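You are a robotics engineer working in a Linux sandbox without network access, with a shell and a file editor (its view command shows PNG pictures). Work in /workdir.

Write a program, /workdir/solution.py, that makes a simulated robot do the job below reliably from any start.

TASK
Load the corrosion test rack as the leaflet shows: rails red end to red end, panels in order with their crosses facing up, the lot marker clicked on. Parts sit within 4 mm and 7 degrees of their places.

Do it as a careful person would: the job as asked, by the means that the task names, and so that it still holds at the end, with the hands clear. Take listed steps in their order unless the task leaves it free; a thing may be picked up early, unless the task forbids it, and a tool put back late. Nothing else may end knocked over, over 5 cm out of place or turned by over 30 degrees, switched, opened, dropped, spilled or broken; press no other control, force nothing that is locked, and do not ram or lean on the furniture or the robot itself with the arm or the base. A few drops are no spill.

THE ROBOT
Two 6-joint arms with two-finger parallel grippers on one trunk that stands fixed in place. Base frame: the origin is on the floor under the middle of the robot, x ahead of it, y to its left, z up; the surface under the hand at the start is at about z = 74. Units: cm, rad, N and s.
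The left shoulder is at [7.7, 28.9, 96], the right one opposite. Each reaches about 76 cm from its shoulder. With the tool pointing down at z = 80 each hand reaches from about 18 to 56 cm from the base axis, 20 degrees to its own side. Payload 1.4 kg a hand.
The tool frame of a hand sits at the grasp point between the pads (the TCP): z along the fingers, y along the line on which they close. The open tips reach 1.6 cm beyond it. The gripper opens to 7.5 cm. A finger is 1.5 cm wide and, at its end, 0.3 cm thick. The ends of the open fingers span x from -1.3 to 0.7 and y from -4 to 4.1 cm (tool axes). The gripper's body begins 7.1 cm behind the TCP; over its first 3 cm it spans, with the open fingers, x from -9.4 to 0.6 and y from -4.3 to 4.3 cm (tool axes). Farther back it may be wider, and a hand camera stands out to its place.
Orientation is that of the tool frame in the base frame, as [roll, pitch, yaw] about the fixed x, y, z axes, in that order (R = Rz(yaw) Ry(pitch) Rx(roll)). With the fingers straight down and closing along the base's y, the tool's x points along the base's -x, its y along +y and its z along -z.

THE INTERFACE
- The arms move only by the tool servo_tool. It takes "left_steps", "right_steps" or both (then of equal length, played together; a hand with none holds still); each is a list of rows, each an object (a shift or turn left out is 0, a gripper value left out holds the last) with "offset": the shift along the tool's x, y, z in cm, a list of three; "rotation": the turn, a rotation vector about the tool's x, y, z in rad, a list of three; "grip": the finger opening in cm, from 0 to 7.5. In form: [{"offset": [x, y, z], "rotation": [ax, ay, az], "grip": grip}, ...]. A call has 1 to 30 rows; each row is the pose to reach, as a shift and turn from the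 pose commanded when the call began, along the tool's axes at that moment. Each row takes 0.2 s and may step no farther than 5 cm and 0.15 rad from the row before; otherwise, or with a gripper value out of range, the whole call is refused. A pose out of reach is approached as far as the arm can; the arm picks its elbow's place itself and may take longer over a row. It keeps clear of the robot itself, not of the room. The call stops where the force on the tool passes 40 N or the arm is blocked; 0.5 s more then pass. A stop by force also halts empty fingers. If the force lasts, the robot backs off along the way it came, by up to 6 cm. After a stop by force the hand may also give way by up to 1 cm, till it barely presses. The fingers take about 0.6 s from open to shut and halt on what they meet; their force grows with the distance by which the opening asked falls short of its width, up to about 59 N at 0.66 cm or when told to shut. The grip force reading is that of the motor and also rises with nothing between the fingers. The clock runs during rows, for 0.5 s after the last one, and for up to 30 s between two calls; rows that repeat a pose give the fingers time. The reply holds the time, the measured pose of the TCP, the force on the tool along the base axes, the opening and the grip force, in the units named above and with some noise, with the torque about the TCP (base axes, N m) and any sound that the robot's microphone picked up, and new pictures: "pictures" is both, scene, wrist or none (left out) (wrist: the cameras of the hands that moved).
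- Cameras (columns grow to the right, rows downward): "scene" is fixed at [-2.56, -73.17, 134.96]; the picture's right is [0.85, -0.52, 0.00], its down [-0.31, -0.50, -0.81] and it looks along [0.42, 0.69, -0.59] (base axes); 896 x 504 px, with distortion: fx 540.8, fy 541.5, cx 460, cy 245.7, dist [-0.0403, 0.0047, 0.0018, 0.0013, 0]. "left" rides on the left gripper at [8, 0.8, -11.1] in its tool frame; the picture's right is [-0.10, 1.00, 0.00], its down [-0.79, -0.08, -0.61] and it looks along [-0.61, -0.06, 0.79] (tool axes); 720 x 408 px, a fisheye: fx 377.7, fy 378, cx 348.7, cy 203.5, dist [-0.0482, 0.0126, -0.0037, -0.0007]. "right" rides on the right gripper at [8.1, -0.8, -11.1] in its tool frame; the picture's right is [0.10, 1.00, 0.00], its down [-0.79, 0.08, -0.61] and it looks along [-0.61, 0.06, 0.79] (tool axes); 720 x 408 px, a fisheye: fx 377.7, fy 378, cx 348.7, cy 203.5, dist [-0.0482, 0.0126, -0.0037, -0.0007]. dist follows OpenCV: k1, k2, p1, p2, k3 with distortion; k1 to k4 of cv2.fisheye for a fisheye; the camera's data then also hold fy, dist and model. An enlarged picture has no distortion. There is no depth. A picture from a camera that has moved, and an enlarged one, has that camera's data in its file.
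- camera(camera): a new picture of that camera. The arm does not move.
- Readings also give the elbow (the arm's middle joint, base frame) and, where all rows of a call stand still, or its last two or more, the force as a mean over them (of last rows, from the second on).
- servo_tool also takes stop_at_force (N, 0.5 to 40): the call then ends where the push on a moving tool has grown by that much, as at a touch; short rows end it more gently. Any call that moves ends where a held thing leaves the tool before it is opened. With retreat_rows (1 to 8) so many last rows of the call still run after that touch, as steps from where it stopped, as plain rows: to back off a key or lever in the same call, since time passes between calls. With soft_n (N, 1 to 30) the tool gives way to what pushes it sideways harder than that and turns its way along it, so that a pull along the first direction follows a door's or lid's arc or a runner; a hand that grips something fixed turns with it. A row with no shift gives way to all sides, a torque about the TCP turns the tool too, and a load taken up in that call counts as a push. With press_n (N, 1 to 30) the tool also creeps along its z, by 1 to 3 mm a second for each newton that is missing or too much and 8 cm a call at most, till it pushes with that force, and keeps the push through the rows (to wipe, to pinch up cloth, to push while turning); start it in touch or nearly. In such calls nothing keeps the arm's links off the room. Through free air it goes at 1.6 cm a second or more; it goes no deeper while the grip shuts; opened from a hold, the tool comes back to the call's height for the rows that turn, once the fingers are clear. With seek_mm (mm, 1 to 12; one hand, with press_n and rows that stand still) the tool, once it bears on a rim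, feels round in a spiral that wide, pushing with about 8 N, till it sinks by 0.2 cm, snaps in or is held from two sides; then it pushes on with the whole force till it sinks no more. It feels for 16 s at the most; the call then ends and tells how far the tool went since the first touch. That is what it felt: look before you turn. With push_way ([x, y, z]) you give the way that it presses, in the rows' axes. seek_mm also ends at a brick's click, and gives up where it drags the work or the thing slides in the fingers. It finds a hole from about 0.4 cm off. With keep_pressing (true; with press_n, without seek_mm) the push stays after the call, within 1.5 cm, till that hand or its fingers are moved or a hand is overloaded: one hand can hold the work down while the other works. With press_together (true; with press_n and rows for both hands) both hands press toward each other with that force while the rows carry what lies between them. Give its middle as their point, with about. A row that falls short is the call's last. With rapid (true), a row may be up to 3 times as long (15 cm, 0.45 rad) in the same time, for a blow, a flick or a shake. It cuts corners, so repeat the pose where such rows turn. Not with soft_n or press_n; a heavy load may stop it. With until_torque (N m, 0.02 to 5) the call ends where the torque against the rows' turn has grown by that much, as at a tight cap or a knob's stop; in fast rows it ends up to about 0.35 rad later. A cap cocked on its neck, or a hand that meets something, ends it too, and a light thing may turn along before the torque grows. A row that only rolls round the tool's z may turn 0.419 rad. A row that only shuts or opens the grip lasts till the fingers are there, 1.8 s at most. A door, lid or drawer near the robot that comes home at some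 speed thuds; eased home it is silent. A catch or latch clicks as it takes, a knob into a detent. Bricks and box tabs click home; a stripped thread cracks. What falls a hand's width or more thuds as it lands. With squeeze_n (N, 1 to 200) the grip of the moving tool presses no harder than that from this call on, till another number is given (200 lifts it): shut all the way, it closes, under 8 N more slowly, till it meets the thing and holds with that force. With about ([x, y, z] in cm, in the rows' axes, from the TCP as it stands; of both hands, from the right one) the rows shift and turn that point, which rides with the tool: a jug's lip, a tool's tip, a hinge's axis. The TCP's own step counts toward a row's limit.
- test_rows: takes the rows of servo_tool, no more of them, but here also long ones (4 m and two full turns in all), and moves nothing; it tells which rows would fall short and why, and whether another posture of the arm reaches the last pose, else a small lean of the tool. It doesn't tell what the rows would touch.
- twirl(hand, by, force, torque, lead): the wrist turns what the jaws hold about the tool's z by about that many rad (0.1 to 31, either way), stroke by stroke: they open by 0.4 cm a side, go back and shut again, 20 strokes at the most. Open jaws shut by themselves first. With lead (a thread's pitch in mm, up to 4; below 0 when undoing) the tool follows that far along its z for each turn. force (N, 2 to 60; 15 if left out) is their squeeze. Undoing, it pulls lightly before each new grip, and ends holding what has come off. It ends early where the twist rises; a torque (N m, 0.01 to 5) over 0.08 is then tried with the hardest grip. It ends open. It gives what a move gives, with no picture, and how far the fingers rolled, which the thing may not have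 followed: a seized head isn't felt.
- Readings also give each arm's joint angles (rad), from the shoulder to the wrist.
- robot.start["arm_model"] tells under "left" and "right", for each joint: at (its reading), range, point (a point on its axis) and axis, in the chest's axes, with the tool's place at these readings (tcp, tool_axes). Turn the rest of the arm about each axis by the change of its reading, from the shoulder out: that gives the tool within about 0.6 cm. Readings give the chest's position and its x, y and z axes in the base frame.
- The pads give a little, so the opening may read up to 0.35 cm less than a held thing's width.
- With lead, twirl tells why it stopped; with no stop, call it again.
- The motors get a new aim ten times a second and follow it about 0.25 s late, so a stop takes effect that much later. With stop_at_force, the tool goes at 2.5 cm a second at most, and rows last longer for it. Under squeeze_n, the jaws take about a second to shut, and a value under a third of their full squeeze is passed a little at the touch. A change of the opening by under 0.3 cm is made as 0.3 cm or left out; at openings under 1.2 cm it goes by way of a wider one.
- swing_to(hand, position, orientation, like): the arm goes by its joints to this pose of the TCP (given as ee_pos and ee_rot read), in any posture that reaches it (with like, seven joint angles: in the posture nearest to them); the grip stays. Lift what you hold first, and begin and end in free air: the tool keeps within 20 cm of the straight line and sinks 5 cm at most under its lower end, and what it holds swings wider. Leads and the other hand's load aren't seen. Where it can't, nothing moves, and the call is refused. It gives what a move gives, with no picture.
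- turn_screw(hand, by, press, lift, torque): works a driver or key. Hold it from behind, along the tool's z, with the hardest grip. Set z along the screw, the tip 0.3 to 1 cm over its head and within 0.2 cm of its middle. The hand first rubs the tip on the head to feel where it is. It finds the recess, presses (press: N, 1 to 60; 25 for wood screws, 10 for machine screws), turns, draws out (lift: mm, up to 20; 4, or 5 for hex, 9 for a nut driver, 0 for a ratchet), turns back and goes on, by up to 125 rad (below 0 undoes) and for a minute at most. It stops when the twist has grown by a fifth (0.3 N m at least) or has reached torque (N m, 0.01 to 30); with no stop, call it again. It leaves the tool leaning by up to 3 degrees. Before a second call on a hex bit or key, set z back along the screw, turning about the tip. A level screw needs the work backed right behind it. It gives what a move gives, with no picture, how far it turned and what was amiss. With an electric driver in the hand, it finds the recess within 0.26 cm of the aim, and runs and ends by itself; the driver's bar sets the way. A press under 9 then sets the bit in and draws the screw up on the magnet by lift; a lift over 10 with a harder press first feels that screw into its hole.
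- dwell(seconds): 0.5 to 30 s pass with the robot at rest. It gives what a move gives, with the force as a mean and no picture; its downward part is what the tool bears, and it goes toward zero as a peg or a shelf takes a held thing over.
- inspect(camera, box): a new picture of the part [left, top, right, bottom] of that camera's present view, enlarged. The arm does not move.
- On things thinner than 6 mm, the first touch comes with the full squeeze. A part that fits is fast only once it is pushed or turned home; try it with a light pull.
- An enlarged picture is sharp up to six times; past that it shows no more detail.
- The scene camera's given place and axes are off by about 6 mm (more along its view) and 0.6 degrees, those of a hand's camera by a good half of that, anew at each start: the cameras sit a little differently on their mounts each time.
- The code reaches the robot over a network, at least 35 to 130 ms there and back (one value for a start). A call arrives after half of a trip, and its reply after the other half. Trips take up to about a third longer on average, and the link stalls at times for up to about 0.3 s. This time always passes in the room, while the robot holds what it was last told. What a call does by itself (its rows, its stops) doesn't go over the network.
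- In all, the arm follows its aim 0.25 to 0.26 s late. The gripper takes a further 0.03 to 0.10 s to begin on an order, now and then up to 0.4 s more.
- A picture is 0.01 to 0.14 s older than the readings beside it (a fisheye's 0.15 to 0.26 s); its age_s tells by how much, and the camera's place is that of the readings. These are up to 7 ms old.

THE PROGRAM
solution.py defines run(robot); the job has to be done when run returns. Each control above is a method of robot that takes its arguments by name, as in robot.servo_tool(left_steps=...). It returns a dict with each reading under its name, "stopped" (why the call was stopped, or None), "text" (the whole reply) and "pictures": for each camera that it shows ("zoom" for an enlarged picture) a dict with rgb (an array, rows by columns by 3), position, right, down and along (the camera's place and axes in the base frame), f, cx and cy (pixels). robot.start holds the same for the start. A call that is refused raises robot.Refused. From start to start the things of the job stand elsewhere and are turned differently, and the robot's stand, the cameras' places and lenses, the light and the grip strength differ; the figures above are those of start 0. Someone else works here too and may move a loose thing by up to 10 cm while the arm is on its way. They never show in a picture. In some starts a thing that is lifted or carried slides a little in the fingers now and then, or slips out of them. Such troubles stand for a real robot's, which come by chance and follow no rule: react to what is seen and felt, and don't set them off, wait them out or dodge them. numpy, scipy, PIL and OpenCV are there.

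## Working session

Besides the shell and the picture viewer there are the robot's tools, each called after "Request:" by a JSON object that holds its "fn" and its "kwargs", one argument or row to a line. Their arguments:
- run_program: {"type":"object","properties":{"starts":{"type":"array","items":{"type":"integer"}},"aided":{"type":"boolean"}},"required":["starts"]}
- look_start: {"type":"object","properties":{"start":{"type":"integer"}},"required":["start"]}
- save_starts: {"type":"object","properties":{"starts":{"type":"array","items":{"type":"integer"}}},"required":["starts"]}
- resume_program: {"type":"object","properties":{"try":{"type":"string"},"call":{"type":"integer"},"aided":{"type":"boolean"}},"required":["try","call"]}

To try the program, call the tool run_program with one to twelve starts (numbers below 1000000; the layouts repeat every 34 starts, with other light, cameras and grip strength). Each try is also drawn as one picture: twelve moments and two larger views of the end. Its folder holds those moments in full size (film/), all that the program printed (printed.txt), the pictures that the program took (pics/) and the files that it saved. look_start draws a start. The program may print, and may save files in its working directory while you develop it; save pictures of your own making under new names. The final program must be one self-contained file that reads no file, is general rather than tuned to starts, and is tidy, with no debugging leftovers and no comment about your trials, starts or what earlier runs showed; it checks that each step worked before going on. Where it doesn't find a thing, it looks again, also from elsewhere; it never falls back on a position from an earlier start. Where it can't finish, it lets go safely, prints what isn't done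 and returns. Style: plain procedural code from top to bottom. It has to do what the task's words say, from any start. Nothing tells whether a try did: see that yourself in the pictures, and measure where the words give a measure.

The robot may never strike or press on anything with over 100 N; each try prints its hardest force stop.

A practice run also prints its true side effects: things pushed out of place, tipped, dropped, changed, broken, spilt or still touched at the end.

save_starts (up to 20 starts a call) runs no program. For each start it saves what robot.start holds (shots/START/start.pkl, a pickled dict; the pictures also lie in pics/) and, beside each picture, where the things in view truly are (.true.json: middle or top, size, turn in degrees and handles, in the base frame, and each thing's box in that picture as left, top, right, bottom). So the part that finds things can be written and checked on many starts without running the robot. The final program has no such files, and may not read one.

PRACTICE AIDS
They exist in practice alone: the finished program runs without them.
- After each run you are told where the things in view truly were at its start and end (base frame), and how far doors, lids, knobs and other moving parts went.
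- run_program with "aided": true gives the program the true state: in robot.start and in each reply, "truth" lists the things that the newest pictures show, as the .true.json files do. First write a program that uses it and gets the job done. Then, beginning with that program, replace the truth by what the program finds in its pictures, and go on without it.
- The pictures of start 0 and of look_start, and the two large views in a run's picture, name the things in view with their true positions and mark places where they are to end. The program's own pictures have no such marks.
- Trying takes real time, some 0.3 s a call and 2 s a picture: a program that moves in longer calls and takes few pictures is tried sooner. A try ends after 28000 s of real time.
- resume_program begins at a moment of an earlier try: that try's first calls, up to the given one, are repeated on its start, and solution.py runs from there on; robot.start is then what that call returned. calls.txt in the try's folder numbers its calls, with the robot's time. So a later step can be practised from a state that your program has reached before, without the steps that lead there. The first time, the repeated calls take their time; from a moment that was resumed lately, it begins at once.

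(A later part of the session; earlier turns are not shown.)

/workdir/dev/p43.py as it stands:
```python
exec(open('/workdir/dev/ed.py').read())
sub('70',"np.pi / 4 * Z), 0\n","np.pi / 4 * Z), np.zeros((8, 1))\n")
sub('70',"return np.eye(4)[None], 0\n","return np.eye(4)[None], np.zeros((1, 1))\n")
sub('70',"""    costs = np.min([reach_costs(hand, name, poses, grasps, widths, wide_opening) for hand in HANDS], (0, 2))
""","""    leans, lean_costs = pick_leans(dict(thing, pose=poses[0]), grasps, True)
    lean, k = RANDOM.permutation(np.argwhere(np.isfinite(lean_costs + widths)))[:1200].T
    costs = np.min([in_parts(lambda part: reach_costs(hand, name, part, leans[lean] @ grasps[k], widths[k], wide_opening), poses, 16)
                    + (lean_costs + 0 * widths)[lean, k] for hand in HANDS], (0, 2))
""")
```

```bash
cd /workdir; ls -la --time-style=full-iso dev/p42.py dev/p43.py src/ ; ls -d --time-style=full-iso -l runs/050* | head -8; cat src/70_plan.py
```

```text
-rw-r--r-- 1 agent agent 3412 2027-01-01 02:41:34.216349779 +0000 dev/p42.py
-rw-r--r-- 1 agent agent  712 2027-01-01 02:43:32.187892612 +0000 dev/p43.py

src/:
total 152
drwxr-xr-x 2 agent agent  4096 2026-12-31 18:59:12.753648402 +0000 .
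drwxr-xr-x 9 agent agent  4096 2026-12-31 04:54:56.969460454 +0000 ..
-rw-r--r-- 1 agent agent  3179 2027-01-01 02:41:34.239440316 +0000 10_head.py
-rw-r--r-- 1 agent agent  5936 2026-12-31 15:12:56.359167608 +0000 20_shapes.py
-rw-r--r-- 1 agent agent  8607 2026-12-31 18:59:12.747407423 +0000 30_arm.py
-rw-r--r-- 1 agent agent 12828 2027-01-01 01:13:00.337771137 +0000 40_motion.py
-rw-r--r-- 1 agent agent 13411 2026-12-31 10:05:17.980606022 +0000 50_vision.py
-rw-r--r-- 1 agent agent 26683 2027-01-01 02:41:34.233168807 +0000 60_find.py
-rw-r--r-- 1 agent agent 21797 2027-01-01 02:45:20.733546668 +0000 70_plan.py
-rw-r--r-- 1 agent agent 15267 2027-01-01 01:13:00.338282398 +0000 75_look.py
-rw-r--r-- 1 agent agent 19299 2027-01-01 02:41:34.232908726 +0000 80_job.py
drwxr-xr-x 4 agent agent 12288 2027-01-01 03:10:30.332432776 +0000 runs/050_start351
drwxr-xr-x 4 agent agent 12288 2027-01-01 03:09:53.700431025 +0000 runs/050_start355
drwxr-xr-x 4 agent agent 12288 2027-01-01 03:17:10.252451895 +0000 runs/050_start358
drwxr-xr-x 4 agent agent 12288 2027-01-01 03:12:50.048439455 +0000 runs/050_start360
drwxr-xr-x 4 agent agent 12288 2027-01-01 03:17:57.628454160 +0000 runs/050_start363
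drwxr-xr-x 4 agent agent 12288 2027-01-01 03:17:55.484454057 +0000 runs/050_start364


# ---------------------------------------------------------------- choosing grasps

HOVER = 5.5  # how far from a grasp or a seat the straight approach begins
TIP = FINGER[0][0]
TEETH = -8.47 + 2.897 * np.arange(7)  # along a rail, between its slots
HANDOVER_COST, REGRASP_COST = 4.0, 3.0


def grasp_rows(kind):
    """Grasps as: the point gripped, the closing line, the approach, how far the tips pass the point, width and cost."""
    def fan(point, closing, first, second, tilts, depth, width, cost):
        return [(point, sign * closing, np.cos(t) * first + np.sin(t) * second, depth, width, cost + 0.6 * t * t * (kind != 'marker'))
                for t in np.radians(tilts) for sign in (1, -1)]

    rows = []
    if kind == 'base':
        for x in (-4, 0, 4):
            for z in (1.3, 1.8, 2.4):
                rows += fan((x, 0, z), Y, -Z, X, (-30, -15, 0, 15, 30), 0.75, 6.55, 0.25 * abs(x) + 1.5 * (z - 1.3))
    if kind == 'rail':
        for x in TEETH:
            rows += fan((x, 0, 1.95), Y, -Z, X, range(-45, 46, 15), 0.75, 0.8, 0.008 * x * x)
            for side in (1, -1):
                for tilt in range(-40, 41, 20):
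                    rows += fan((x - 0.3, 0, 1.5), Z, side * Y, X, [tilt], 0.1 - 0.45 * np.tan(np.radians(abs(tilt))), 3.0, 0.5 + 0.015 * x * x)
    if kind == 'panel':
        for y in (-1.3, 0, 1.3):
            rows += fan((0, y, 6.4), X, -Z, Y, range(-60, 61, 15), 0.75, 0.3, 0.15 * abs(y))
            rows += fan((0, y, 1.1), X, Z, Y, (-45, 0, 45), 0.75, 0.3, 0.3)
        rows += fan((0, 0, 6.4), Y, -Z, X, range(-60, 61, 15), 0.75, 5.0, 0.7)
        rows += fan((0, 0, 1.1), Y, Z, X, (-30, -15, 0, 15, 30), 0.75, 5.0, 0.9)
        for side in (1, -1):
            for z in (2, 5.5):
                rows += fan((0, -1.4 * side, z), X, side * Y, Z, (-30, 0, 30), 0.75, 0.3, 0.3)
            rows += fan((0, 0, 3.75), Y, side * X, Z, (0,), 0.05, 5.0, 1.2)
            for z, way in ((6.4, -Z), (1.1, Z)):
                for tilt in (0, 20, 28, 35, 42, 50):
                    rows += fan((0, 0, z), Y, side * X, way, [tilt], 0.05 - 0.6 * np.tan(np.radians(tilt)), 5.0, 1.2)
            rows += fan((0, 0, 6.85), Y, side * X, -Z, (21, 22.5, 24), 0.3, 5.0, 1.5)
            for askew in frame(turn=np.outer((-0.11, 0.11), Z))[:, :3, :3]:
                rows += fan((0, 0, 6.85), askew @ Y, side * askew @ X, -Z, (22, 24), 0.45, 5.0, 6)
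    if kind == 'marker':
        for depth in (0.35, 0.65):
            rows += fan((0, 0, 0.15), Y, -Z, X, [0, 15, 30, 38, 46, 54, 62, 75, 90, 105, 120, 130, 140, 150], depth, 1.8, 0.65 - depth)
        rows += fan((0, 0, 0), Z, X, Y, (-48, -40, -30, -15, 0, 15, 30, 40, 48), 0.3, 2.6, 0.5)
    return rows


def grasps_of(kind):
    def make():
        rows = grasp_rows(kind)
        poses = [from_axes(closing, way, point + (depth - TIP) * way) for point, closing, way, depth, _, _ in rows]
        return np.array(poses), np.array([row[4] for row in rows]), np.array([row[5] for row in rows])
    return cached(('grasps', kind), make)


def wide_opening(width):
    return min(7.5, width + 1.8)


def release_opening(width):
    return min(7.5, max(width + 0.65, 1.2))


def way_out(pose):
    """The direction in which a thing leaves its place: along its slot, or straight up."""
    return np.where(np.abs(pose[..., 2:3, 2]) > 0.7, pose[..., :3, 2] * np.sign(pose[..., 2:3, 2]), Z)


def way_off(pose, tool):
    """The direction in which open fingers come off a thing: its way out, as far as that runs between them."""
    across = (way_out(pose) * tool[..., :3, 1]).sum(-1, keepdims=True)
    return unit(way_out(pose) - across * tool[..., :3, 1] - np.abs(across) * tool[..., :3, 2])


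def reach_costs(hand, name, poses, grasps, widths, opening, tight=False):
    """For each pose of a thing and each grasp, the cost of the straight approach; infinite where it is not possible.

    A tight approach may use the whole reach, and half of the margin round the gripper's body."""
    tools = poses[:, None] @ grasps
    path = shifted(tools[:, :, None], way_off(poses[:, None], tools)[:, :, None] * np.array([[0], [2.5], [HOVER]]))
    joints, room = solve(hand, path)
    room, gaps, boxes = room.min(-1), np.full(room.shape[:2], -1.0), obstacles([name])
    near = (room > -0.06) & (path[:, :, 0, 2, 2] < 0)
    room[~near] = -1
    if near.any():
        room[near] = solve(hand, reading_for(hand, path[near]))[1].min(-1)
    for width in set(widths):
        some = (room > (0 if tight else 0.035)) & (widths == width)
        if some.any():
            balls = np.vstack([hand_balls(opening(width))] + ([jaw_balls()] if width > 4 else []))
            balls[balls[:, 3] > 1.5, 3] -= 0.45 * tight
            gaps[some] = in_parts(lambda part: arm_gaps(hand, part, balls, boxes).min(-1), joints[some])
    return np.where(gaps > 0.02, 0.07 / np.maximum(room, 0.01) + 0.05 / (np.maximum(gaps, 0) + 0.08), np.inf)


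def in_hand_view(points):
    """Whether points, given in the tool frame, show in the hand's camera beside the shut fingers."""
    angle = np.arctan2(8 - points[..., 0], points[..., 2] + 11.1)
    return (angle > 0.17) & ((angle < 0.5) | (np.abs(points[..., 1]) > 2))


def blind_costs(kind, grasps):
    """What it costs that a grasp hides from the camera the corners that go in first, and what lies below them."""
    corners = {'rail': [(-10, 0, 0), (10, 0, 0)], 'panel': [(0, -2.5, 0), (0, 2.5, 0), (0, 0, 0)]}.get(kind)
    return sum(0.75 * ~in_hand_view(apply(inv(grasps), corners - below * Z)).any(1) for below in (0, 3)) if corners else 0


def pick_leans(thing, grasps, thorough):
    """Ways in which a resting thing may give as the fingers shut on it, and what each costs with each grasp."""
    upright, leans = abs(thing['pose'][2, 2]) > 0.7, np.array([[0], [-0.1], [0.1], [-0.2], [0.2]])
    if thing['kind'] == 'rail' and thorough and not upright:  # it may also slide and swivel about the point that is gripped
        x, swivel, roll, slide = np.array(list(product(TEETH - 0.3, np.linspace(-0.3, 0.3, 7), (0, -0.06, 0.06), (0, -0.5, 0.5)))).T[..., None]
        leans = frame(x * X + (1.5 + slide) * Z, swivel * Y + roll * X) @ frame(-x * X - 1.5 * Z)
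        gripped = apply(grasps, [(0, 0, TIP)])[:, 0, 0]
        return leans, np.where(np.abs(gripped - x) < 1, 40 * swivel ** 2 + 10 * np.abs(roll) + np.abs(slide), np.inf)
    if thing['kind'] == 'rail':
        return frame(turn=leans * X) if upright else frame(1.5 * Z, leans / 2 * X) @ frame(-1.5 * Z), 7 * np.abs(leans)
    if thing['kind'] == 'marker' and upright:
        return frame(turn=np.arange(8)[:, None] * np.pi / 4 * Z), 0
    if thing['kind'] == 'marker':
        leans = np.array([[0], [-0.2], [0.2], [-0.4], [0.4], [-0.65], [0.65]])
        return frame(turn=leans * X), 25 * leans ** 2
    return np.eye(4)[None], 0


def standing_boxes(name, height):
    """The obstacles to a thing that rise above a height."""
    return [(pose, half) for pose, half in obstacles([name]) if pose[2, 3] + half[2] > height]


def clear_on_board(name, poses, gap):
    """Which poses of a thing lie well on the board and clear of all that stands on it."""
    kind = kind_of(name)
    balls = part_balls(kind, np.eye(4))
    feet = [(x, y, 0) for x in (-11.43, 11.43) for y in (-2.42, 2.42)] if kind == 'base' else balls[:, :3]
    standing = standing_boxes(name, BOARD_Z + 0.3)
    return (inset(apply(poses, feet)) > gap).all(1) & (box_gaps(apply(poses, balls[:, :3]), balls[:, 3], standing) > gap)


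def free_rests(name, count):
    """Poses in which a part can be put down for a new grip: a panel in an empty slot, other parts on the board."""
    if name in PANELS:
        slots = [THINGS['base']['pose'] @ seat_pose(other) for other in PANELS[PANELS.index(name):]]
        others = [THINGS[other]['pose'] for other in PANELS if other != name and other in THINGS]
        return np.array([slot @ frame(turn=turn * Z) for slot in slots for turn in (0, np.pi)
                         if all(apart(slot, other)[0] > 1.5 for other in others)])
    turn, height = RESTS[kind_of(name)][0]
    tries = RANDOM.uniform((-15, -33, -np.pi), (12, 33, np.pi), (3000, 3))
    poses = THINGS['board']['pose'] @ frame(tries * (1, 1, 0), tries * Z) @ frame(height * Z, turn)
    near = np.minimum(*(norm(poses[:, :2, 3] - arm_axis(hand)[:2], axis=1) for hand in HANDS)) < 50
    return poses[near & clear_on_board(name, poses, 1.2 if name in RAILS else 2.5)][:count]


def seats_of(name):
    """The poses, in the frame of the base, in which a part is rightly placed."""
    if name in RAILS:
        taken = [(inv(THINGS['base']['pose']) @ THINGS[other]['pose'])[1, 3]
                 for other in RAILS if other != name and is_seated(other)]
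        return np.array([seat_pose(name, side) for side in (1, -1) if not any(y * side > 0 for y in taken)])
    return seat_pose(name) @ frame(turn=np.arange(24 if name == 'marker' else 1)[:, None] * np.pi / 12 * Z)


def meeting_poses(kind):
    """Poses in which a part might be handed over."""
    def make():
        places = RANDOM.uniform((26, -14, 90), (46, 14, 104), (2500, 3))
        turns = Rotation.from_quat(RANDOM.normal(size=(2500, 4))).as_rotvec()
        return frame(places, turns) @ frame(-shape(kind)['points'].mean(0))
    return cached(('meetings', kind), make)


def meeting_room(hand, kind, grasps):
    """For each grasp, the meeting poses that a hand reaches with room to spare."""
    tools = grasps @ frame([[[0, 0, 0]], [-HOVER * Z]])
    return in_parts(lambda poses: solve(hand, poses[:, None, None] @ tools)[1].min(1) > 0.15, meeting_poses(kind), 50).T.astype(np.float32)


def hand_gaps(grasps, widths, holder, holder_width):
    """The gap between the holding hand and another that comes in with each of the grasps."""
    held = hand_balls(release_opening(holder_width))
    gaps = np.zeros(len(grasps))
    for width in set(widths):
        balls = hand_balls(wide_opening(width))
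        centres = apply(inv(holder) @ grasps[widths == width], balls[:, :3]).astype(np.float32)
        gaps[widths == width] = ball_gaps((centres, balls[:, 3]), (held[:, :3].astype(np.float32), held[:, 3]))
    return gaps


def handover_costs(giver, kind, holds, hold_widths):
    """For each hold of the giver and each grasp of the other hand, the cost of a handover."""
    grasps, widths, _ = grasps_of(kind)
    taker = cached(('room', kind, OTHER[giver]), lambda: meeting_room(OTHER[giver], kind, grasps))
    chances = meeting_room(giver, kind, holds) @ taker.T
    gaps = np.array([hand_gaps(grasps, widths, hold, width) for hold, width in zip(holds, hold_widths)])
    return np.where((chances > 0) & (gaps > 0.6), HANDOVER_COST + 6 / (chances + 1) + 1 / np.maximum(gaps, 0.6), np.inf)


def meeting_for(giver, name, grasp, width):
    """The best pose of a held part for handing it to the other hand, over the board if possible, or None."""
    thing, taker = THINGS[name], OTHER[giver]
    hold, poses = inv(thing['hold']), meeting_poses(thing['kind'])

    def ranked(poses, room):
        middles = apply(poses, [thing['shape']['points'].mean(0)])[:, 0]
        return np.argsort(0.012 * np.clip(5 - inset(middles), 0, 15) - np.interp(room, (-1, 0.07, 0.08, 0.2, 1), (-2, -0.3, 0, 0.15, 0.3)))

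    for noise in (0.15, 0.08):
        room = np.minimum.reduce([solve(hand, poses @ tool @ frame(-back * Z))[1]
                                  for hand, tool in ((giver, hold), (taker, grasp)) for back in (0, HOVER)])
        best = poses[ranked(poses, room)[:20]]
        poses = moved(np.repeat(best, 15, 0), RANDOM.normal(size=(300, 6)) * noise * [15, 15, 15, 1, 1, 1])
    worth = []
    for pose in best:
        (own_joints, own_room), (joints, room) = solve(giver, pose @ hold), solve(taker, pose @ grasp @ frame([[0, 0, 0], -HOVER * Z]))
        own, other = arm_balls(giver, own_joints, carried_balls(giver)), arm_balls(taker, joints, hand_balls(wide_opening(width)))
        gap = min(arm_gaps(giver, own_joints, carried_balls(giver), obstacles()),
                  arm_gaps(taker, joints, hand_balls(wide_opening(width)), obstacles()).min(),
                  ball_gaps(other, (own[0][-9:], own[1][-9:])).min(),
                  min(ball_gaps(own, (centres[-9:], other[1][-9:])) for centres in other[0]))
        worth.append(min(own_room, room.min(), 0.1 * (gap - 1.5)))
    return best[ranked(best, worth)[0]] if max(worth) > 0.07 else None


def plan(name, goals, thorough=False):
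    """The next step that brings a thing nearer to one of the goal poses, or None.

    Works back from the goal: what each grasp of each hand still costs, with up to three changes of grip."""
    thing = THINGS[name]
    kind, holder = thing['kind'], thing['hand']
    grasps, widths, costs = grasps_of(kind)
    count = len(grasps)
    if not len(goals):
        return None
    if holder:
        grasps, widths, costs = np.concatenate([grasps, [inv(thing['hold'])]]), np.append(widths, thing['width']), np.append(costs, 0)
    placing = {hand: reach_costs(hand, name, goals, grasps, widths, release_opening) + blind_costs(kind, grasps) for hand in HANDS}
    left = {hand: placing[hand].min(0) for hand in HANDS}
    if holder:
        first = {hand: np.where((np.arange(count + 1) == count) & (hand == holder), 0, np.inf)[None] for hand in HANDS}
        options = [(left[holder][-1], 'place', goals[placing[holder][:, -1].argmin()], None)]
    else:
        leans, lean_costs = pick_leans(thing, grasps, thorough)
        first = {hand: reach_costs(hand, name, thing['pose'] @ leans, grasps, widths, wide_opening, thorough) + lean_costs + costs
                 for hand in HANDS}

    def cheapest():
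        return np.inf if thorough else min((first[hand] + left[hand]).min() for hand in HANDS)

    rests, handing = None, None
    for changes in (1, 2, 3):
        if cheapest() < 2 + changes * REGRASP_COST or kind == 'base':
            break
        after = dict(left)
        if rests is None:
            rests = free_rests(name, 60)
            resting = {hand: reach_costs(hand, name, rests, grasps, widths, wide_opening) for hand in HANDS} if len(rests) else {}
        for hand in resting:
            onward = np.minimum(*((resting[next_hand] + costs + after[next_hand])[:, :count].min(1) for next_hand in HANDS))
            total = resting[hand] + onward[:, None] + REGRASP_COST + (kind == 'panel') * blind_costs(kind, grasps)
            left[hand] = np.minimum(left[hand], total.min(0))
            if hand == holder:
                options.append((total[:, -1].min(), 'rest', rests[total[:, -1].argmin()], None))
        if kind != 'marker' and cheapest() > 2 + changes * HANDOVER_COST:
            if handing is None:
                handing = {hand: cached(('handing', kind, hand), lambda: handover_costs(hand, kind, grasps[:count], widths[:count]))
                           for hand in HANDS}
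                if holder:
                    handing = {hand: np.vstack([handing[hand], handover_costs(hand, kind, grasps[-1:], widths[-1:])]) for hand in HANDS}
            for hand in HANDS:
                total = handing[hand] + (costs + after[OTHER[hand]])[:count]
                left[hand] = np.minimum(left[hand], total.min(1))
                if hand == holder:
                    options += [(total[-1, k], 'hand over', grasps[k], widths[k]) for k in np.argsort(total[-1])[:12 if thorough else 4]]
    if not holder:
        hand = min(HANDS, key=lambda hand: (first[hand] + left[hand]).min())
        total = first[hand] + left[hand] + RANDOM.uniform(0, 0.05 + 0.4 * STATE['setbacks'], first[hand].shape)
        lean, k = np.unravel_index(total.argmin(), total.shape)
        if np.isfinite(total[lean, k]):
            return dict(do='pick', hand=hand, grasp=grasps[k], lean=leans[lean], width=widths[k], cost=total[lean, k])
    for cost, action, pose, width in sorted(options, key=lambda option: option[0]) if holder else []:
        if np.isfinite(cost) and action != 'hand over':
            return dict(do=action, hand=holder, goal=pose, cost=cost)
        meeting = meeting_for(holder, name, pose, width) if np.isfinite(cost) else None
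        if meeting is not None:
            return dict(do=action, hand=holder, goal=meeting, grasp=pose, width=width, cost=cost)
    hopeful = holder or kind == 'rail' or kind == 'panel' and thing['pose'][2, 2] > 0.9
    return plan(name, goals, True) if hopeful and not thorough else None


def in_the_way(name, goals):
    """The loose part that keeps the hands from another, or None. No part is put aside twice."""
    loose = [other for other in ORDER if other != name and not is_seated(other) and other not in STATE['put aside']]
    for other in sorted(loose, key=lambda other: apart(THINGS[other]['pose'], THINGS[name]['pose'])[0])[:2]:
        thing = THINGS.pop(other)
        step = plan(name, goals)
        THINGS[other] = thing
        if step:
            STATE['put aside'].append(other)
            return other
    return None


def places_aside(name):
    """Poses in which a part can wait for its turn; for a panel, those farthest along the rack."""
    return free_rests(name, 60)[-2 if name in PANELS else 0:]


def laid_flat(thing, shifts):
    """The poses in which a part would lie on its broad side after each of the shifts."""
    middle, thin = middle_of(thing), {'panel': 0, 'rail': 1, 'marker': 0}[thing['kind']]
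    up = thing['pose'][:3, thin] * np.sign(thing['pose'][2, thin] + 1e-9)
    flat = about(middle, np.append(-middle * Z, unit(np.cross(up, Z)) * np.arccos(min(up[2], 1)))) @ thing['pose']
    return shifted(flat, shifts + (ground(middle + shifts) + boxes_of(thing['kind'], flat)[0][1][thin])[:, None] * Z)


def way_to_drag(name):
    """A short, clear shift that takes a lying part to where the fingers can get at it, else one towards the arms, or None."""
    thing = THINGS[name]
    grasps, widths, _ = grasps_of(thing['kind'])
    balls, middle = part_balls(thing['kind'], thing['pose']), middle_of(thing)
    shifts = unit(RANDOM.normal(size=(400, 3)) * (1, 1, 0)) * RANDOM.uniform(1.5, 9, (400, 1))
    sweep = balls[:, :3] + shifts[:, None, None] * np.linspace(0, 1, 16)[:, None, None]
    gaps = box_gaps(sweep, balls[:, 3], standing_boxes(name, balls[:, 2].min()))
    level_ground = (np.abs(inset(middle + shifts)) > 1.5) & (ground(middle + shifts) <= ground(middle))
    shifts = shifts[(gaps > min(gaps[0, 0] - 0.15, 0.2)).all(1) & level_ground][:80]
    if not len(shifts):
        return None
    poses = laid_flat(thing, shifts)
    costs = np.min([reach_costs(hand, name, poses, grasps, widths, wide_opening) for hand in HANDS], (0, 2))
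    costs[box_gaps(apply(poses @ inv(thing['pose']), balls[:, :3]), balls[:, 3], standing_boxes(name, BOARD_Z + 0.3)) < 0.8] = np.inf
    costs = np.minimum(costs + 0.2 * norm(shifts, axis=1), np.min([norm(middle + shifts - arm_axis(hand), axis=1) for hand in HANDS], 0))
    return shifts[(costs + 2 * (ground(middle + shifts) < ground(middle)) + RANDOM.uniform(0, 1, len(shifts))).argmin()]


def fingertips_on(name, points):
    """A hand, and its pose about a point, with which the shut fingertips can bear down on each of the points."""
    turns = frame(turn=np.arange(24)[:, None] * np.pi / 12 * Z)
    slants = np.array([from_axes(Y, np.sin(t) * X - np.cos(t) * Z, 0.3 * np.abs(np.sin(t)) * Z) @ frame(-TIP * Z)
                       for t in np.radians(np.arange(-45, 46, 15))])
    costs = np.array([sum(reach_costs(hand, name, shifted(turns, point), slants, np.zeros(len(slants)), float) for point in points)
                      for hand in HANDS])
    costs += 4 * slants[:, 0, 2] ** 2 + RANDOM.uniform(0, 0.02 + 0.2 * STATE['setbacks'], costs.shape)
    if not np.isfinite(costs.min()):
        lose(name, 'no hand can press on the %s')
    side, turn, slant = np.unravel_index(costs.argmin(), costs.shape)
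    log('STEP press', name, HANDS[side], slant, costs.min())  #DBG
    return HANDS[side], turns[turn] @ slants[slant]


def level(pose):
    return frame((*pose[:2, 3], BOARD_Z), np.arctan2(pose[1, 0], pose[0, 0]) * Z)


def steady_poses():
    """The nearest poses in which the base stands with all its feet on the board."""
    changes = RANDOM.uniform(-1, 1, (4000, 6)) * RANDOM.uniform(0, 1, (4000, 1)) * (10, 10, 0, 0, 0, 0.4)
    changes = changes[np.argsort(norm(changes * (1, 1, 1, 1, 1, 8), axis=1))]
    poses = moved(np.tile(level(THINGS['base']['pose']), (4000, 1, 1)), changes)
    return poses[clear_on_board('base', poses, 0.5)][:5]


def base_is_steady():
    feet = apply(THINGS['base']['pose'], [(x, y, 0) for x in (-11.5, 11.5) for y in (-2.5, 2.5)])
    return (np.abs(feet[:, 2] - ground(feet)) < 0.3).all() and THINGS['base']['pose'][2, 2] > 0.999


def vantages(hand, target, facing):
    """Tool poses from which the hand's camera has a clear view of a point, best along a given normal."""
    ways = unit(RANDOM.normal(size=(3000, 3)) * (1, 1, 0.4) + 1.2 * Z)
    distances = RANDOM.uniform(20, 45, 3000)
    sideways = unit(np.cross(ways, RANDOM.normal(size=(3000, 3))))
    cameras = frame(target + ways * distances[:, None])
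    cameras[:, :3, :3] = np.stack([sideways, np.cross(sideways, ways), -ways], -1)
    tools = cameras @ frame(turn=-0.25 * X) @ inv(ARMS[hand]['mount'])
    joints, room = solve(hand, tools)
    costs = distances / 15 + 1.5 * (1 - np.abs(ways @ facing)) + 0.2 * np.abs(joints[:, 5]) + RANDOM.uniform(0, 0.3, 3000)
    fair = np.nonzero((room > 0.12) & (tools[:, 2, 3] > 88))[0]
    fair = fair[np.argsort(costs[fair])[:150]]
    if len(fair):
        bodies = list(THINGS.values()) + [body for body in robot_bodies() if body['camera'] != hand]
        fair = fair[(free_space(hand, joints[fair]) > 2.5) & (cast(target, ways[fair], bodies)[0] > distances[fair])]
    return tools[fair]
```

Request:
{"fn": "run_program", "kwargs": {
  "starts": [359,361,362,365,366,367,368,369]
}}

```text
start 359: the program ran to its end; ended at 714 s after 510 calls; force stops 0; side effects: none; picture: runs/051_start359/film.png
truly, at the start (base frame, cm): panel rack base middle [46.4, -24.6, 77.4], turned -90.0 degrees; slotted rail middle [36.9, -24.7, 76.7], turned -90.0 degrees; slotted rail middle [52.4, -23.0, 76.7], turned 85.0 degrees; zinc plated test panel middle [47.5, -51.6, 78.9], turned -180.0 degrees; copper plated test panel middle [54.3, -5.6, 78.9], turned 0.0 degrees; black oxide test panel middle [54.5, -43.6, 78.9], turned -180.0 degrees; blue painted test panel middle [47.2, 2.4, 78.9], turned -180.0 degrees; yellow painted test panel middle [40.5, -43.6, 78.9], turned 0.0 degrees; green painted test panel middle [40.3, -5.6, 78.9], turned -180.0 degrees; lot marker middle [39.4, -57.9, 76.1], turned -68.0 degrees; corrosion test kit board middle [44.4, -24.6, 75.3], turned -90.0 degrees; yellow banana plug middle [55.2, 27.0, 74.6], turned -90.0 degrees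; yellow banana plug middle [55.2, 23.0, 74.6], turned -90.0 degrees; red banana plug middle [55.2, 18.5, 74.6], turned -90.0 degrees; red banana plug middle [55.2, 14.5, 74.6], turned -90.0 degrees
truly, at the end (base frame, cm): panel rack base middle [46.5, -24.6, 77.4], turned -90.0 degrees; slotted rail middle [45.0, -24.6, 78.2], turned -90.0 degrees; slotted rail middle [48.0, -24.6, 78.2], turned -90.0 degrees; zinc plated test panel middle [46.5, -16.4, 81.5], turned -90.0 degrees; copper plated test panel middle [46.5, -19.3, 81.5], turned -90.0 degrees; black oxide test panel middle [46.5, -22.2, 81.5], turned -90.0 degrees; blue painted test panel middle [46.6, -25.1, 81.5], turned -90.0 degrees; yellow painted test panel middle [46.6, -28.0, 81.5], turned -90.0 degrees; green painted test panel middle [46.6, -30.9, 81.5], turned -90.0 degrees; lot marker middle [46.6, -36.0, 79.9], turned 152.0 degrees; black banana plug middle [55.2, -62.5, 74.6], turned -90.0 degrees; black banana plug middle [55.2, -66.5, 74.6], turned -90.0 degrees

start 361: the program ran to its end; ended at 1112 s after 732 calls; force stops 0; side effects: none; picture: runs/051_start361/film.png
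truly, at the start (base frame, cm): panel rack base middle [52.8, -14.3, 77.4], turned -91.0 degrees; slotted rail middle [43.3, -14.1, 76.7], turned -91.0 degrees; slotted rail middle [62.3, -14.5, 76.7], turned 89.0 degrees; zinc plated test panel middle [53.3, -41.3, 78.9], turned 179.0 degrees; copper plated test panel middle [61.1, 4.6, 78.9], turned -1.0 degrees; black oxide test panel middle [60.4, -33.4, 78.9], turned 179.0 degrees; blue painted test panel middle [54.2, 12.7, 78.9], turned 179.0 degrees; yellow painted test panel middle [46.4, -33.2, 78.9], turned -1.0 degrees; green painted test panel middle [47.1, 4.8, 78.9], turned 179.0 degrees; lot marker middle [37.3, -48.2, 76.1], turned -2.0 degrees; corrosion test kit board middle [50.8, -14.3, 75.3], turned -91.0 degrees; red banana plug middle [60.2, 24.5, 74.6], turned -90.0 degrees; red banana plug middle [60.2, 28.5, 74.6], turned -90.0 degrees; yellow banana plug middle [60.2, 33.0, 74.6], turned -90.0 degrees
truly, at the end (base frame, cm): panel rack base middle [52.9, -14.8, 77.4], turned -90.0 degrees; slotted rail middle [54.4, -14.9, 78.2], turned -91.0 degrees; slotted rail middle [51.4, -14.9, 78.2], turned -90.0 degrees; zinc plated test panel middle [52.9, -6.6, 81.5], turned -90.0 degrees; copper plated test panel middle [53.0, -9.5, 81.5], turned -90.0 degrees; black oxide test panel middle [52.9, -12.4, 81.5], turned -90.0 degrees; blue painted test panel middle [53.0, -15.3, 81.5], turned -90.0 degrees; yellow painted test panel middle [52.9, -18.2, 81.5], turned -90.0 degrees; green painted test panel middle [52.9, -21.1, 81.5], turned -90.0 degrees; lot marker middle [52.8, -26.2, 79.9], turned 157.0 degrees

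start 362: the program ran to its end; ended at 770 s after 516 calls; force stops 0; side effects: none; picture: runs/051_start362/film.png
truly, at the start (base frame, cm): panel rack base middle [41.8, -3.2, 77.4], turned -90.0 degrees; slotted rail middle [34.8, -6.5, 76.7], turned -84.0 degrees; slotted rail middle [54.5, -4.8, 76.7], turned -92.0 degrees; zinc plated test panel middle [42.9, -30.2, 78.9], turned -180.0 degrees; copper plated test panel middle [49.6, 15.9, 78.9], turned 0.0 degrees; black oxide test panel middle [49.9, -22.1, 78.9], turned -180.0 degrees; blue painted test panel middle [42.6, 23.8, 78.9], turned -180.0 degrees; yellow painted test panel middle [35.9, -22.2, 78.9], turned 0.0 degrees; green painted test panel middle [35.6, 15.8, 78.9], turned -180.0 degrees; lot marker middle [24.3, -4.9, 76.1], turned 124.0 degrees; corrosion test kit board middle [39.8, -3.2, 75.3], turned -90.0 degrees; red banana plug middle [50.2, 34.5, 74.6], turned -90.0 degrees; red banana plug middle [50.2, 38.5, 74.6], turned -90.0 degrees; yellow banana plug middle [50.2, 43.0, 74.6], turned -90.0 degrees; yellow banana plug middle [50.2, 47.0, 74.6], turned -90.0 degrees; leaflet middle [70.5, -10.4, 87.3], turned -85.0 degrees
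truly, at the end (base frame, cm): panel rack base middle [41.8, -3.3, 77.4], turned -90.0 degrees; slotted rail middle [43.3, -3.3, 78.2], turned -90.0 degrees; slotted rail middle [40.3, -3.3, 78.2], turned -90.0 degrees; zinc plated test panel middle [41.7, 4.9, 81.5], turned -90.0 degrees; copper plated test panel middle [41.8, 2.0, 81.5], turned -90.0 degrees; black oxide test panel middle [41.8, -0.9, 81.5], turned -90.0 degrees; blue painted test panel middle [41.8, -3.8, 81.5], turned -90.0 degrees; yellow painted test panel middle [41.9, -6.7, 81.5], turned -90.0 degrees; green painted test panel middle [41.8, -9.6, 81.5], turned -90.0 degrees; lot marker middle [41.9, -14.7, 79.9], turned -78.0 degrees; yellow banana plug middle [50.2, 47.0, 74.6], turned -90.0 degrees; yellow banana plug middle [50.2, 43.0, 74.6], turned -90.0 degrees; red banana plug middle [50.2, 38.5, 74.6], turned -90.0 degrees; red banana plug middle [50.2, 34.5, 74.6], turned -90.0 degrees

start 365: the program ran to its end; ended at 769 s after 503 calls; force stops 0; side effects: none; picture: runs/051_start365/film.png
truly, at the start (base frame, cm): panel rack base middle [46.5, -14.0, 77.4], turned -90.0 degrees; slotted rail middle [37.0, -14.0, 76.7], turned -90.0 degrees; slotted rail middle [56.0, -14.0, 76.7], turned 90.0 degrees; zinc plated test panel middle [47.5, -41.0, 78.9], turned 180.0 degrees; copper plated test panel middle [54.5, 5.0, 78.9], turned 0.0 degrees; black oxide test panel middle [54.5, -33.0, 78.9], turned 180.0 degrees; blue painted test panel middle [47.5, 13.0, 78.9], turned 180.0 degrees; yellow painted test panel middle [40.5, -33.0, 78.9], turned 0.0 degrees; green painted test panel middle [40.5, 5.0, 78.9], turned 180.0 degrees; lot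 marker middle [41.9, -39.4, 76.1], turned 18.0 degrees; corrosion test kit board middle [44.5, -14.0, 75.3], turned -90.0 degrees; red banana plug middle [55.2, 24.5, 74.6], turned -90.0 degrees
truly, at the end (base frame, cm): panel rack base middle [46.5, -14.0, 77.4], turned -90.0 degrees; slotted rail middle [48.0, -14.0, 78.2], turned -90.0 degrees; slotted rail middle [45.1, -14.0, 78.2], turned -90.0 degrees; zinc plated test panel middle [46.6, -5.7, 81.5], turned -90.0 degrees; copper plated test panel middle [46.6, -8.6, 81.5], turned -90.0 degrees; black oxide test panel middle [46.5, -11.5, 81.5], turned -90.0 degrees; blue painted test panel middle [46.6, -14.4, 81.5], turned -90.0 degrees; yellow painted test panel middle [46.5, -17.3, 81.5], turned -90.0 degrees; green painted test panel middle [46.7, -20.2, 81.5], turned -90.0 degrees; lot marker middle [46.6, -25.4, 79.9], turned -99.0 degrees

start 366: the program ran to its end; ended at 764 s after 505 calls; force stops 0; side effects: none; picture: runs/051_start366/film.png
truly, at the start (base frame, cm): panel rack base middle [36.5, -9.0, 77.4], turned -90.0 degrees; slotted rail middle [27.0, -9.0, 76.7], turned -90.0 degrees; slotted rail middle [46.0, -9.0, 76.7], turned 90.0 degrees; zinc plated test panel middle [37.5, -36.0, 78.9], turned 180.0 degrees; copper plated test panel middle [44.5, 10.0, 78.9], turned 0.0 degrees; black oxide test panel middle [44.5, -28.0, 78.9], turned 180.0 degrees; blue painted test panel middle [37.5, 18.0, 78.9], turned 180.0 degrees; yellow painted test panel middle [30.5, -28.0, 78.9], turned 0.0 degrees; green painted test panel middle [30.5, 10.0, 78.9], turned 180.0 degrees; lot marker middle [20.4, -10.7, 76.1], turned 76.0 degrees; corrosion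 test kit board middle [34.5, -9.0, 75.3], turned -90.0 degrees; red banana plug middle [45.2, 29.5, 74.6], turned -90.0 degrees; red banana plug middle [45.2, 33.5, 74.6], turned -90.0 degrees; leaflet middle [65.4, -15.8, 87.3], turned -80.0 degrees; yellow banana plug middle [45.2, 38.0, 74.6], turned -90.0 degrees; yellow banana plug middle [45.2, 42.0, 74.6], turned -90.0 degrees
truly, at the end (base frame, cm): panel rack base middle [36.5, -9.0, 77.4], turned -90.0 degrees; slotted rail middle [38.0, -9.0, 78.2], turned -90.0 degrees; slotted rail middle [35.0, -9.0, 78.2], turned -90.0 degrees; zinc plated test panel middle [36.6, -0.8, 81.5], turned -90.0 degrees; copper plated test panel middle [36.5, -3.7, 81.5], turned -90.0 degrees; black oxide test panel middle [36.5, -6.6, 81.5], turned -90.0 degrees; blue painted test panel middle [36.5, -9.5, 81.5], turned -90.0 degrees; yellow painted test panel middle [36.6, -12.4, 81.5], turned -90.0 degrees; green painted test panel middle [36.6, -15.3, 81.5], turned -90.0 degrees; lot marker middle [36.5, -20.4, 79.9], turned -147.0 degrees; yellow banana plug middle [45.2, 42.0, 74.6], turned -90.0 degrees; yellow banana plug middle [45.2, 38.0, 74.6], turned -90.0 degrees; red banana plug middle [45.2, 33.5, 74.6], turned -90.0 degrees; red banana plug middle [45.2, 29.5, 74.6], turned -90.0 degrees

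start 367: the program ran to its end; ended at 764 s after 494 calls; force stops 0; side effects: none; picture: runs/051_start367/film.png
truly, at the start (base frame, cm): panel rack base middle [42.8, -18.9, 77.4], turned 93.0 degrees; slotted rail middle [33.0, -14.7, 76.7], turned -91.0 degrees; slotted rail middle [52.0, -15.1, 76.7], turned 89.0 degrees; zinc plated test panel middle [42.9, -41.9, 78.9], turned 179.0 degrees; copper plated test panel middle [51.0, 3.9, 78.9], turned -1.0 degrees; black oxide test panel middle [50.1, -34.1, 78.9], turned 179.0 degrees; blue painted test panel middle [44.2, 12.1, 78.9], turned 179.0 degrees; yellow painted test panel middle [36.1, -33.8, 78.9], turned -1.0 degrees; green painted test panel middle [37.0, 4.2, 78.9], turned 179.0 degrees; lot marker middle [31.6, -54.9, 74.9], turned 89.0 degrees; corrosion test kit board middle [40.5, -14.9, 75.3], turned -91.0 degrees; yellow banana plug middle [50.2, 37.0, 74.6], turned -90.0 degrees; yellow banana plug middle [50.2, 33.0, 74.6], turned -90.0 degrees; red banana plug middle [50.2, 28.5, 74.6], turned -90.0 degrees; red banana plug middle [50.2, 24.5, 74.6], turned -90.0 degrees; leaflet middle [70.4, -13.5, 87.3], turned -87.0 degrees
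truly, at the end (base frame, cm): panel rack base middle [42.9, -18.8, 77.4], turned 93.0 degrees; slotted rail middle [44.4, -18.8, 78.2], turned 93.0 degrees; slotted rail middle [41.4, -18.9, 78.2], turned 93.0 degrees; zinc plated test panel middle [43.2, -27.0, 81.5], turned 93.0 degrees; copper plated test panel middle [43.1, -24.1, 81.5], turned 93.0 degrees; black oxide test panel middle [42.9, -21.3, 81.5], turned 93.0 degrees; blue painted test panel middle [42.8, -18.4, 81.5], turned 93.0 degrees; yellow painted test panel middle [42.8, -15.5, 81.5], turned 93.0 degrees; green painted test panel middle [42.7, -12.6, 81.5], turned 93.0 degrees; lot marker middle [42.3, -7.4, 79.9], turned 163.0 degrees; yellow banana plug middle [50.2, 37.0, 74.6], turned -90.0 degrees; yellow banana plug middle [50.2, 33.0, 74.6], turned -90.0 degrees

start 368: the program ran to its end; ended at 691 s after 456 calls; force stops 0; side effects: none; picture: runs/051_start368/film.png
truly, at the start (base frame, cm): panel rack base middle [47.5, -19.9, 77.4], turned -92.0 degrees; slotted rail middle [41.3, -16.0, 76.7], turned 83.0 degrees; slotted rail middle [57.0, -20.2, 76.7], turned 88.0 degrees; zinc plated test panel middle [47.8, -46.9, 78.9], turned 178.0 degrees; copper plated test panel middle [56.0, -1.1, 78.9], turned -2.0 degrees; black oxide test panel middle [55.0, -39.1, 78.9], turned 178.0 degrees; blue painted test panel middle [49.2, 7.1, 78.9], turned 178.0 degrees; yellow painted test panel middle [41.0, -38.7, 78.9], turned -2.0 degrees; green painted test panel middle [42.0, -0.8, 78.9], turned 178.0 degrees; lot marker middle [34.4, -41.8, 76.1], turned 0.0 degrees; corrosion test kit board middle [45.5, -19.9, 75.3], turned -92.0 degrees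; red banana plug middle [55.2, 19.5, 74.6], turned -90.0 degrees; red banana plug middle [55.2, 23.5, 74.6], turned -90.0 degrees
truly, at the end (base frame, cm): panel rack base middle [47.4, -20.0, 77.4], turned -92.0 degrees; slotted rail middle [49.0, -20.1, 78.2], turned -92.0 degrees; slotted rail middle [45.9, -20.0, 78.2], turned -92.0 degrees; zinc plated test panel middle [47.7, -11.9, 81.5], turned -92.0 degrees; copper plated test panel middle [47.6, -14.8, 81.5], turned -92.0 degrees; black oxide test panel middle [47.5, -17.7, 81.5], turned -92.0 degrees; blue painted test panel middle [47.5, -20.6, 81.5], turned -92.0 degrees; yellow painted test panel middle [47.3, -23.4, 81.5], turned -92.0 degrees; green painted test panel middle [47.2, -26.3, 81.5], turned -92.0 degrees; lot marker middle [47.1, -31.4, 79.9], turned -137.0 degrees

start 369: the program ran to its end; ended at 846 s after 531 calls; force stops 0; side effects: none; picture: runs/051_start369/film.png
truly, at the start (base frame, cm): panel rack base middle [41.5, -9.0, 77.4], turned -90.0 degrees; slotted rail middle [32.0, -9.0, 76.7], turned -90.0 degrees; slotted rail middle [58.6, -10.3, 74.4], turned 98.0 degrees; zinc plated test panel middle [42.5, -36.0, 78.9], turned -180.0 degrees; copper plated test panel middle [49.5, 10.0, 78.9], turned 0.0 degrees; black oxide test panel middle [49.5, -28.0, 78.9], turned -180.0 degrees; blue painted test panel middle [42.5, 18.0, 78.9], turned -180.0 degrees; yellow painted test panel middle [35.5, -28.0, 78.9], turned 0.0 degrees; green painted test panel middle [35.5, 10.0, 78.9], turned -180.0 degrees; lot marker middle [27.7, -39.2, 76.1], turned 73.0 degrees; corrosion test kit board middle [39.5, -9.0, 75.3], turned -90.0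 degrees; black banana plug middle [50.2, -47.5, 74.6], turned -90.0 degrees; black banana plug middle [50.2, -51.5, 74.6], turned -90.0 degrees; green banana plug middle [50.2, -56.0, 74.6], turned -90.0 degrees; red banana plug middle [50.2, 29.5, 74.6], turned -90.0 degrees; green banana plug middle [50.2, -60.0, 74.6], turned -90.0 degrees
truly, at the end (base frame, cm): panel rack base middle [41.7, -8.9, 77.4], turned -89.0 degrees; slotted rail middle [43.2, -8.9, 78.2], turned -89.0 degrees; slotted rail middle [40.2, -8.9, 78.2], turned -89.0 degrees; zinc plated test panel middle [41.6, -0.7, 81.5], turned -89.0 degrees; copper plated test panel middle [41.6, -3.6, 81.5], turned -89.0 degrees; black oxide test panel middle [41.7, -6.5, 81.5], turned -89.0 degrees; blue painted test panel middle [41.7, -9.4, 81.5], turned -89.0 degrees; yellow painted test panel middle [41.8, -12.3, 81.5], turned -89.0 degrees; green painted test panel middle [41.9, -15.2, 81.5], turned -89.0 degrees; lot marker middle [41.9, -20.3, 79.9], turned -130.0 degrees; yellow banana plug middle [50.2, 42.0, 74.6], turned -90.0 degrees; yellow banana plug middle [50.2, 38.0, 74.6], turned -90.0 degrees; red banana plug middle [50.2, 33.5, 74.6], turned -90.0 degrees
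```

View /workdir/runs/051_start361/film.png

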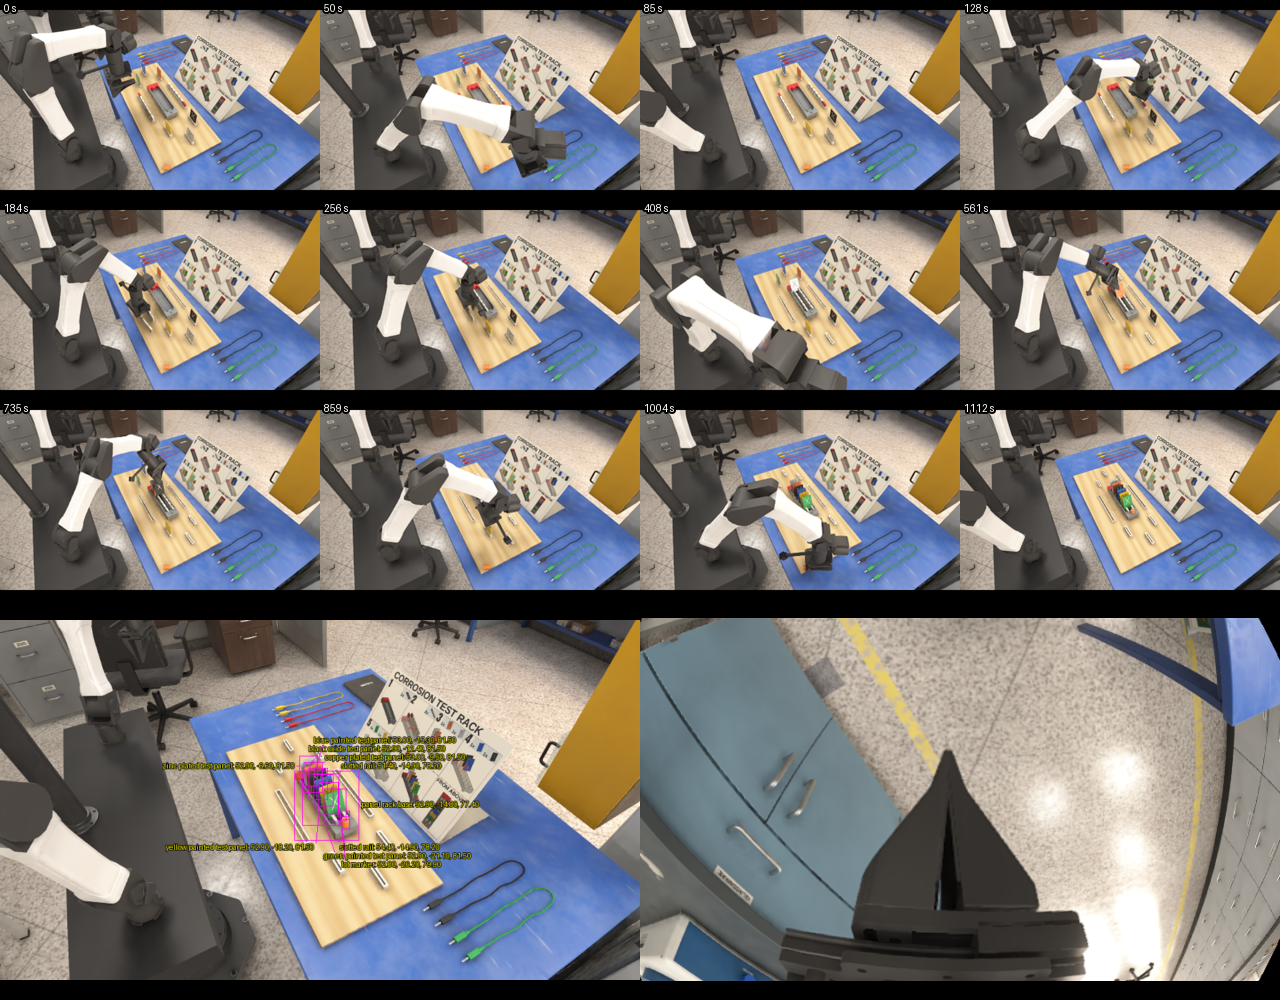

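```bash
cd /workdir; for s in 359 361 362 365 366 367 368 369; do echo $s; cat runs/051_start$s/printed.txt | head -5; grep -ciE 'thud|fell|left the' runs/051_start$s/calls.txt; done; head -c 1500 runs/051_start361/calls.txt; cp -r src dev/src_p42; df -h . | tail -1
```

```text
359
0
361
0
362
0
365
0
366
0
367
0
368
0
369
0
1 1.6 s servo_tool
2 1.6 s camera
3 3.4 s servo_tool
4 3.4 s camera
5 5.0 s servo_tool
6 5.1 s camera
7 6.8 s servo_tool
8 6.8 s camera
9 11.9 s test_rows
10 15.9 s servo_tool
11 16.0 s test_rows
12 21.1 s servo_tool
13 21.2 s camera
14 21.4 s inspect
15 21.6 s inspect
16 21.8 s inspect
17 42.9 s servo_tool
18 43.1 s test_rows
19 49.6 s servo_tool
20 54.3 s servo_tool
21 54.4 s camera
22 56.9 s servo_tool
23 56.9 s camera
24 58.6 s servo_tool
25 59.9 s servo_tool
26 61.3 s servo_tool
27 62.6 s servo_tool
28 64.1 s servo_tool
29 64.1 s camera
30 65.3 s servo_tool
31 67.3 s servo_tool
32 68.9 s servo_tool
33 71.4 s servo_tool
34 72.4 s servo_tool
35 72.6 s test_rows
36 79.0 s servo_tool
37 83.1 s servo_tool
38 84.5 s servo_tool
39 84.5 s camera
40 84.7 s inspect
41 85.0 s test_rows
42 91.3 s servo_tool
43 93.9 s servo_tool
44 94.0 s camera
45 100.0 s servo_tool
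46 100.2 s test_rows
47 106.5 s servo_tool
48 108.3 s servo_tool
49 108.3 s camera
50 110.2 s servo_tool
51 110.3 s camera
52 112.3 s servo_tool
53 113.6 s servo_tool
54 121.7 s servo_tool
55 121.8 s test_rows
56 128.4 s servo_tool
57 130.6 s servo_tool
58 130.7 s camera
59 132.7 s servo_tool
60 132.8 s camera
61 134.2 s servo_tool
62 135.6 s servo_tool
63 136.9 s servo_tool
64 138.3 s servo_tool
65 139.7 s servo_tool
66 139.7 s camera
67 140.9 s servo_tool
68 142.9 s servo_tool
69 145.7 s servo_tool
70 145.7 s camera
71 147.1 s test_rows
72 153.5 s servo_tool
73 156.2 s servo_tool
74 156.3 s camera
75 159.7 s servo_tool/dev/vda        252G   31G   51G  38% /
```

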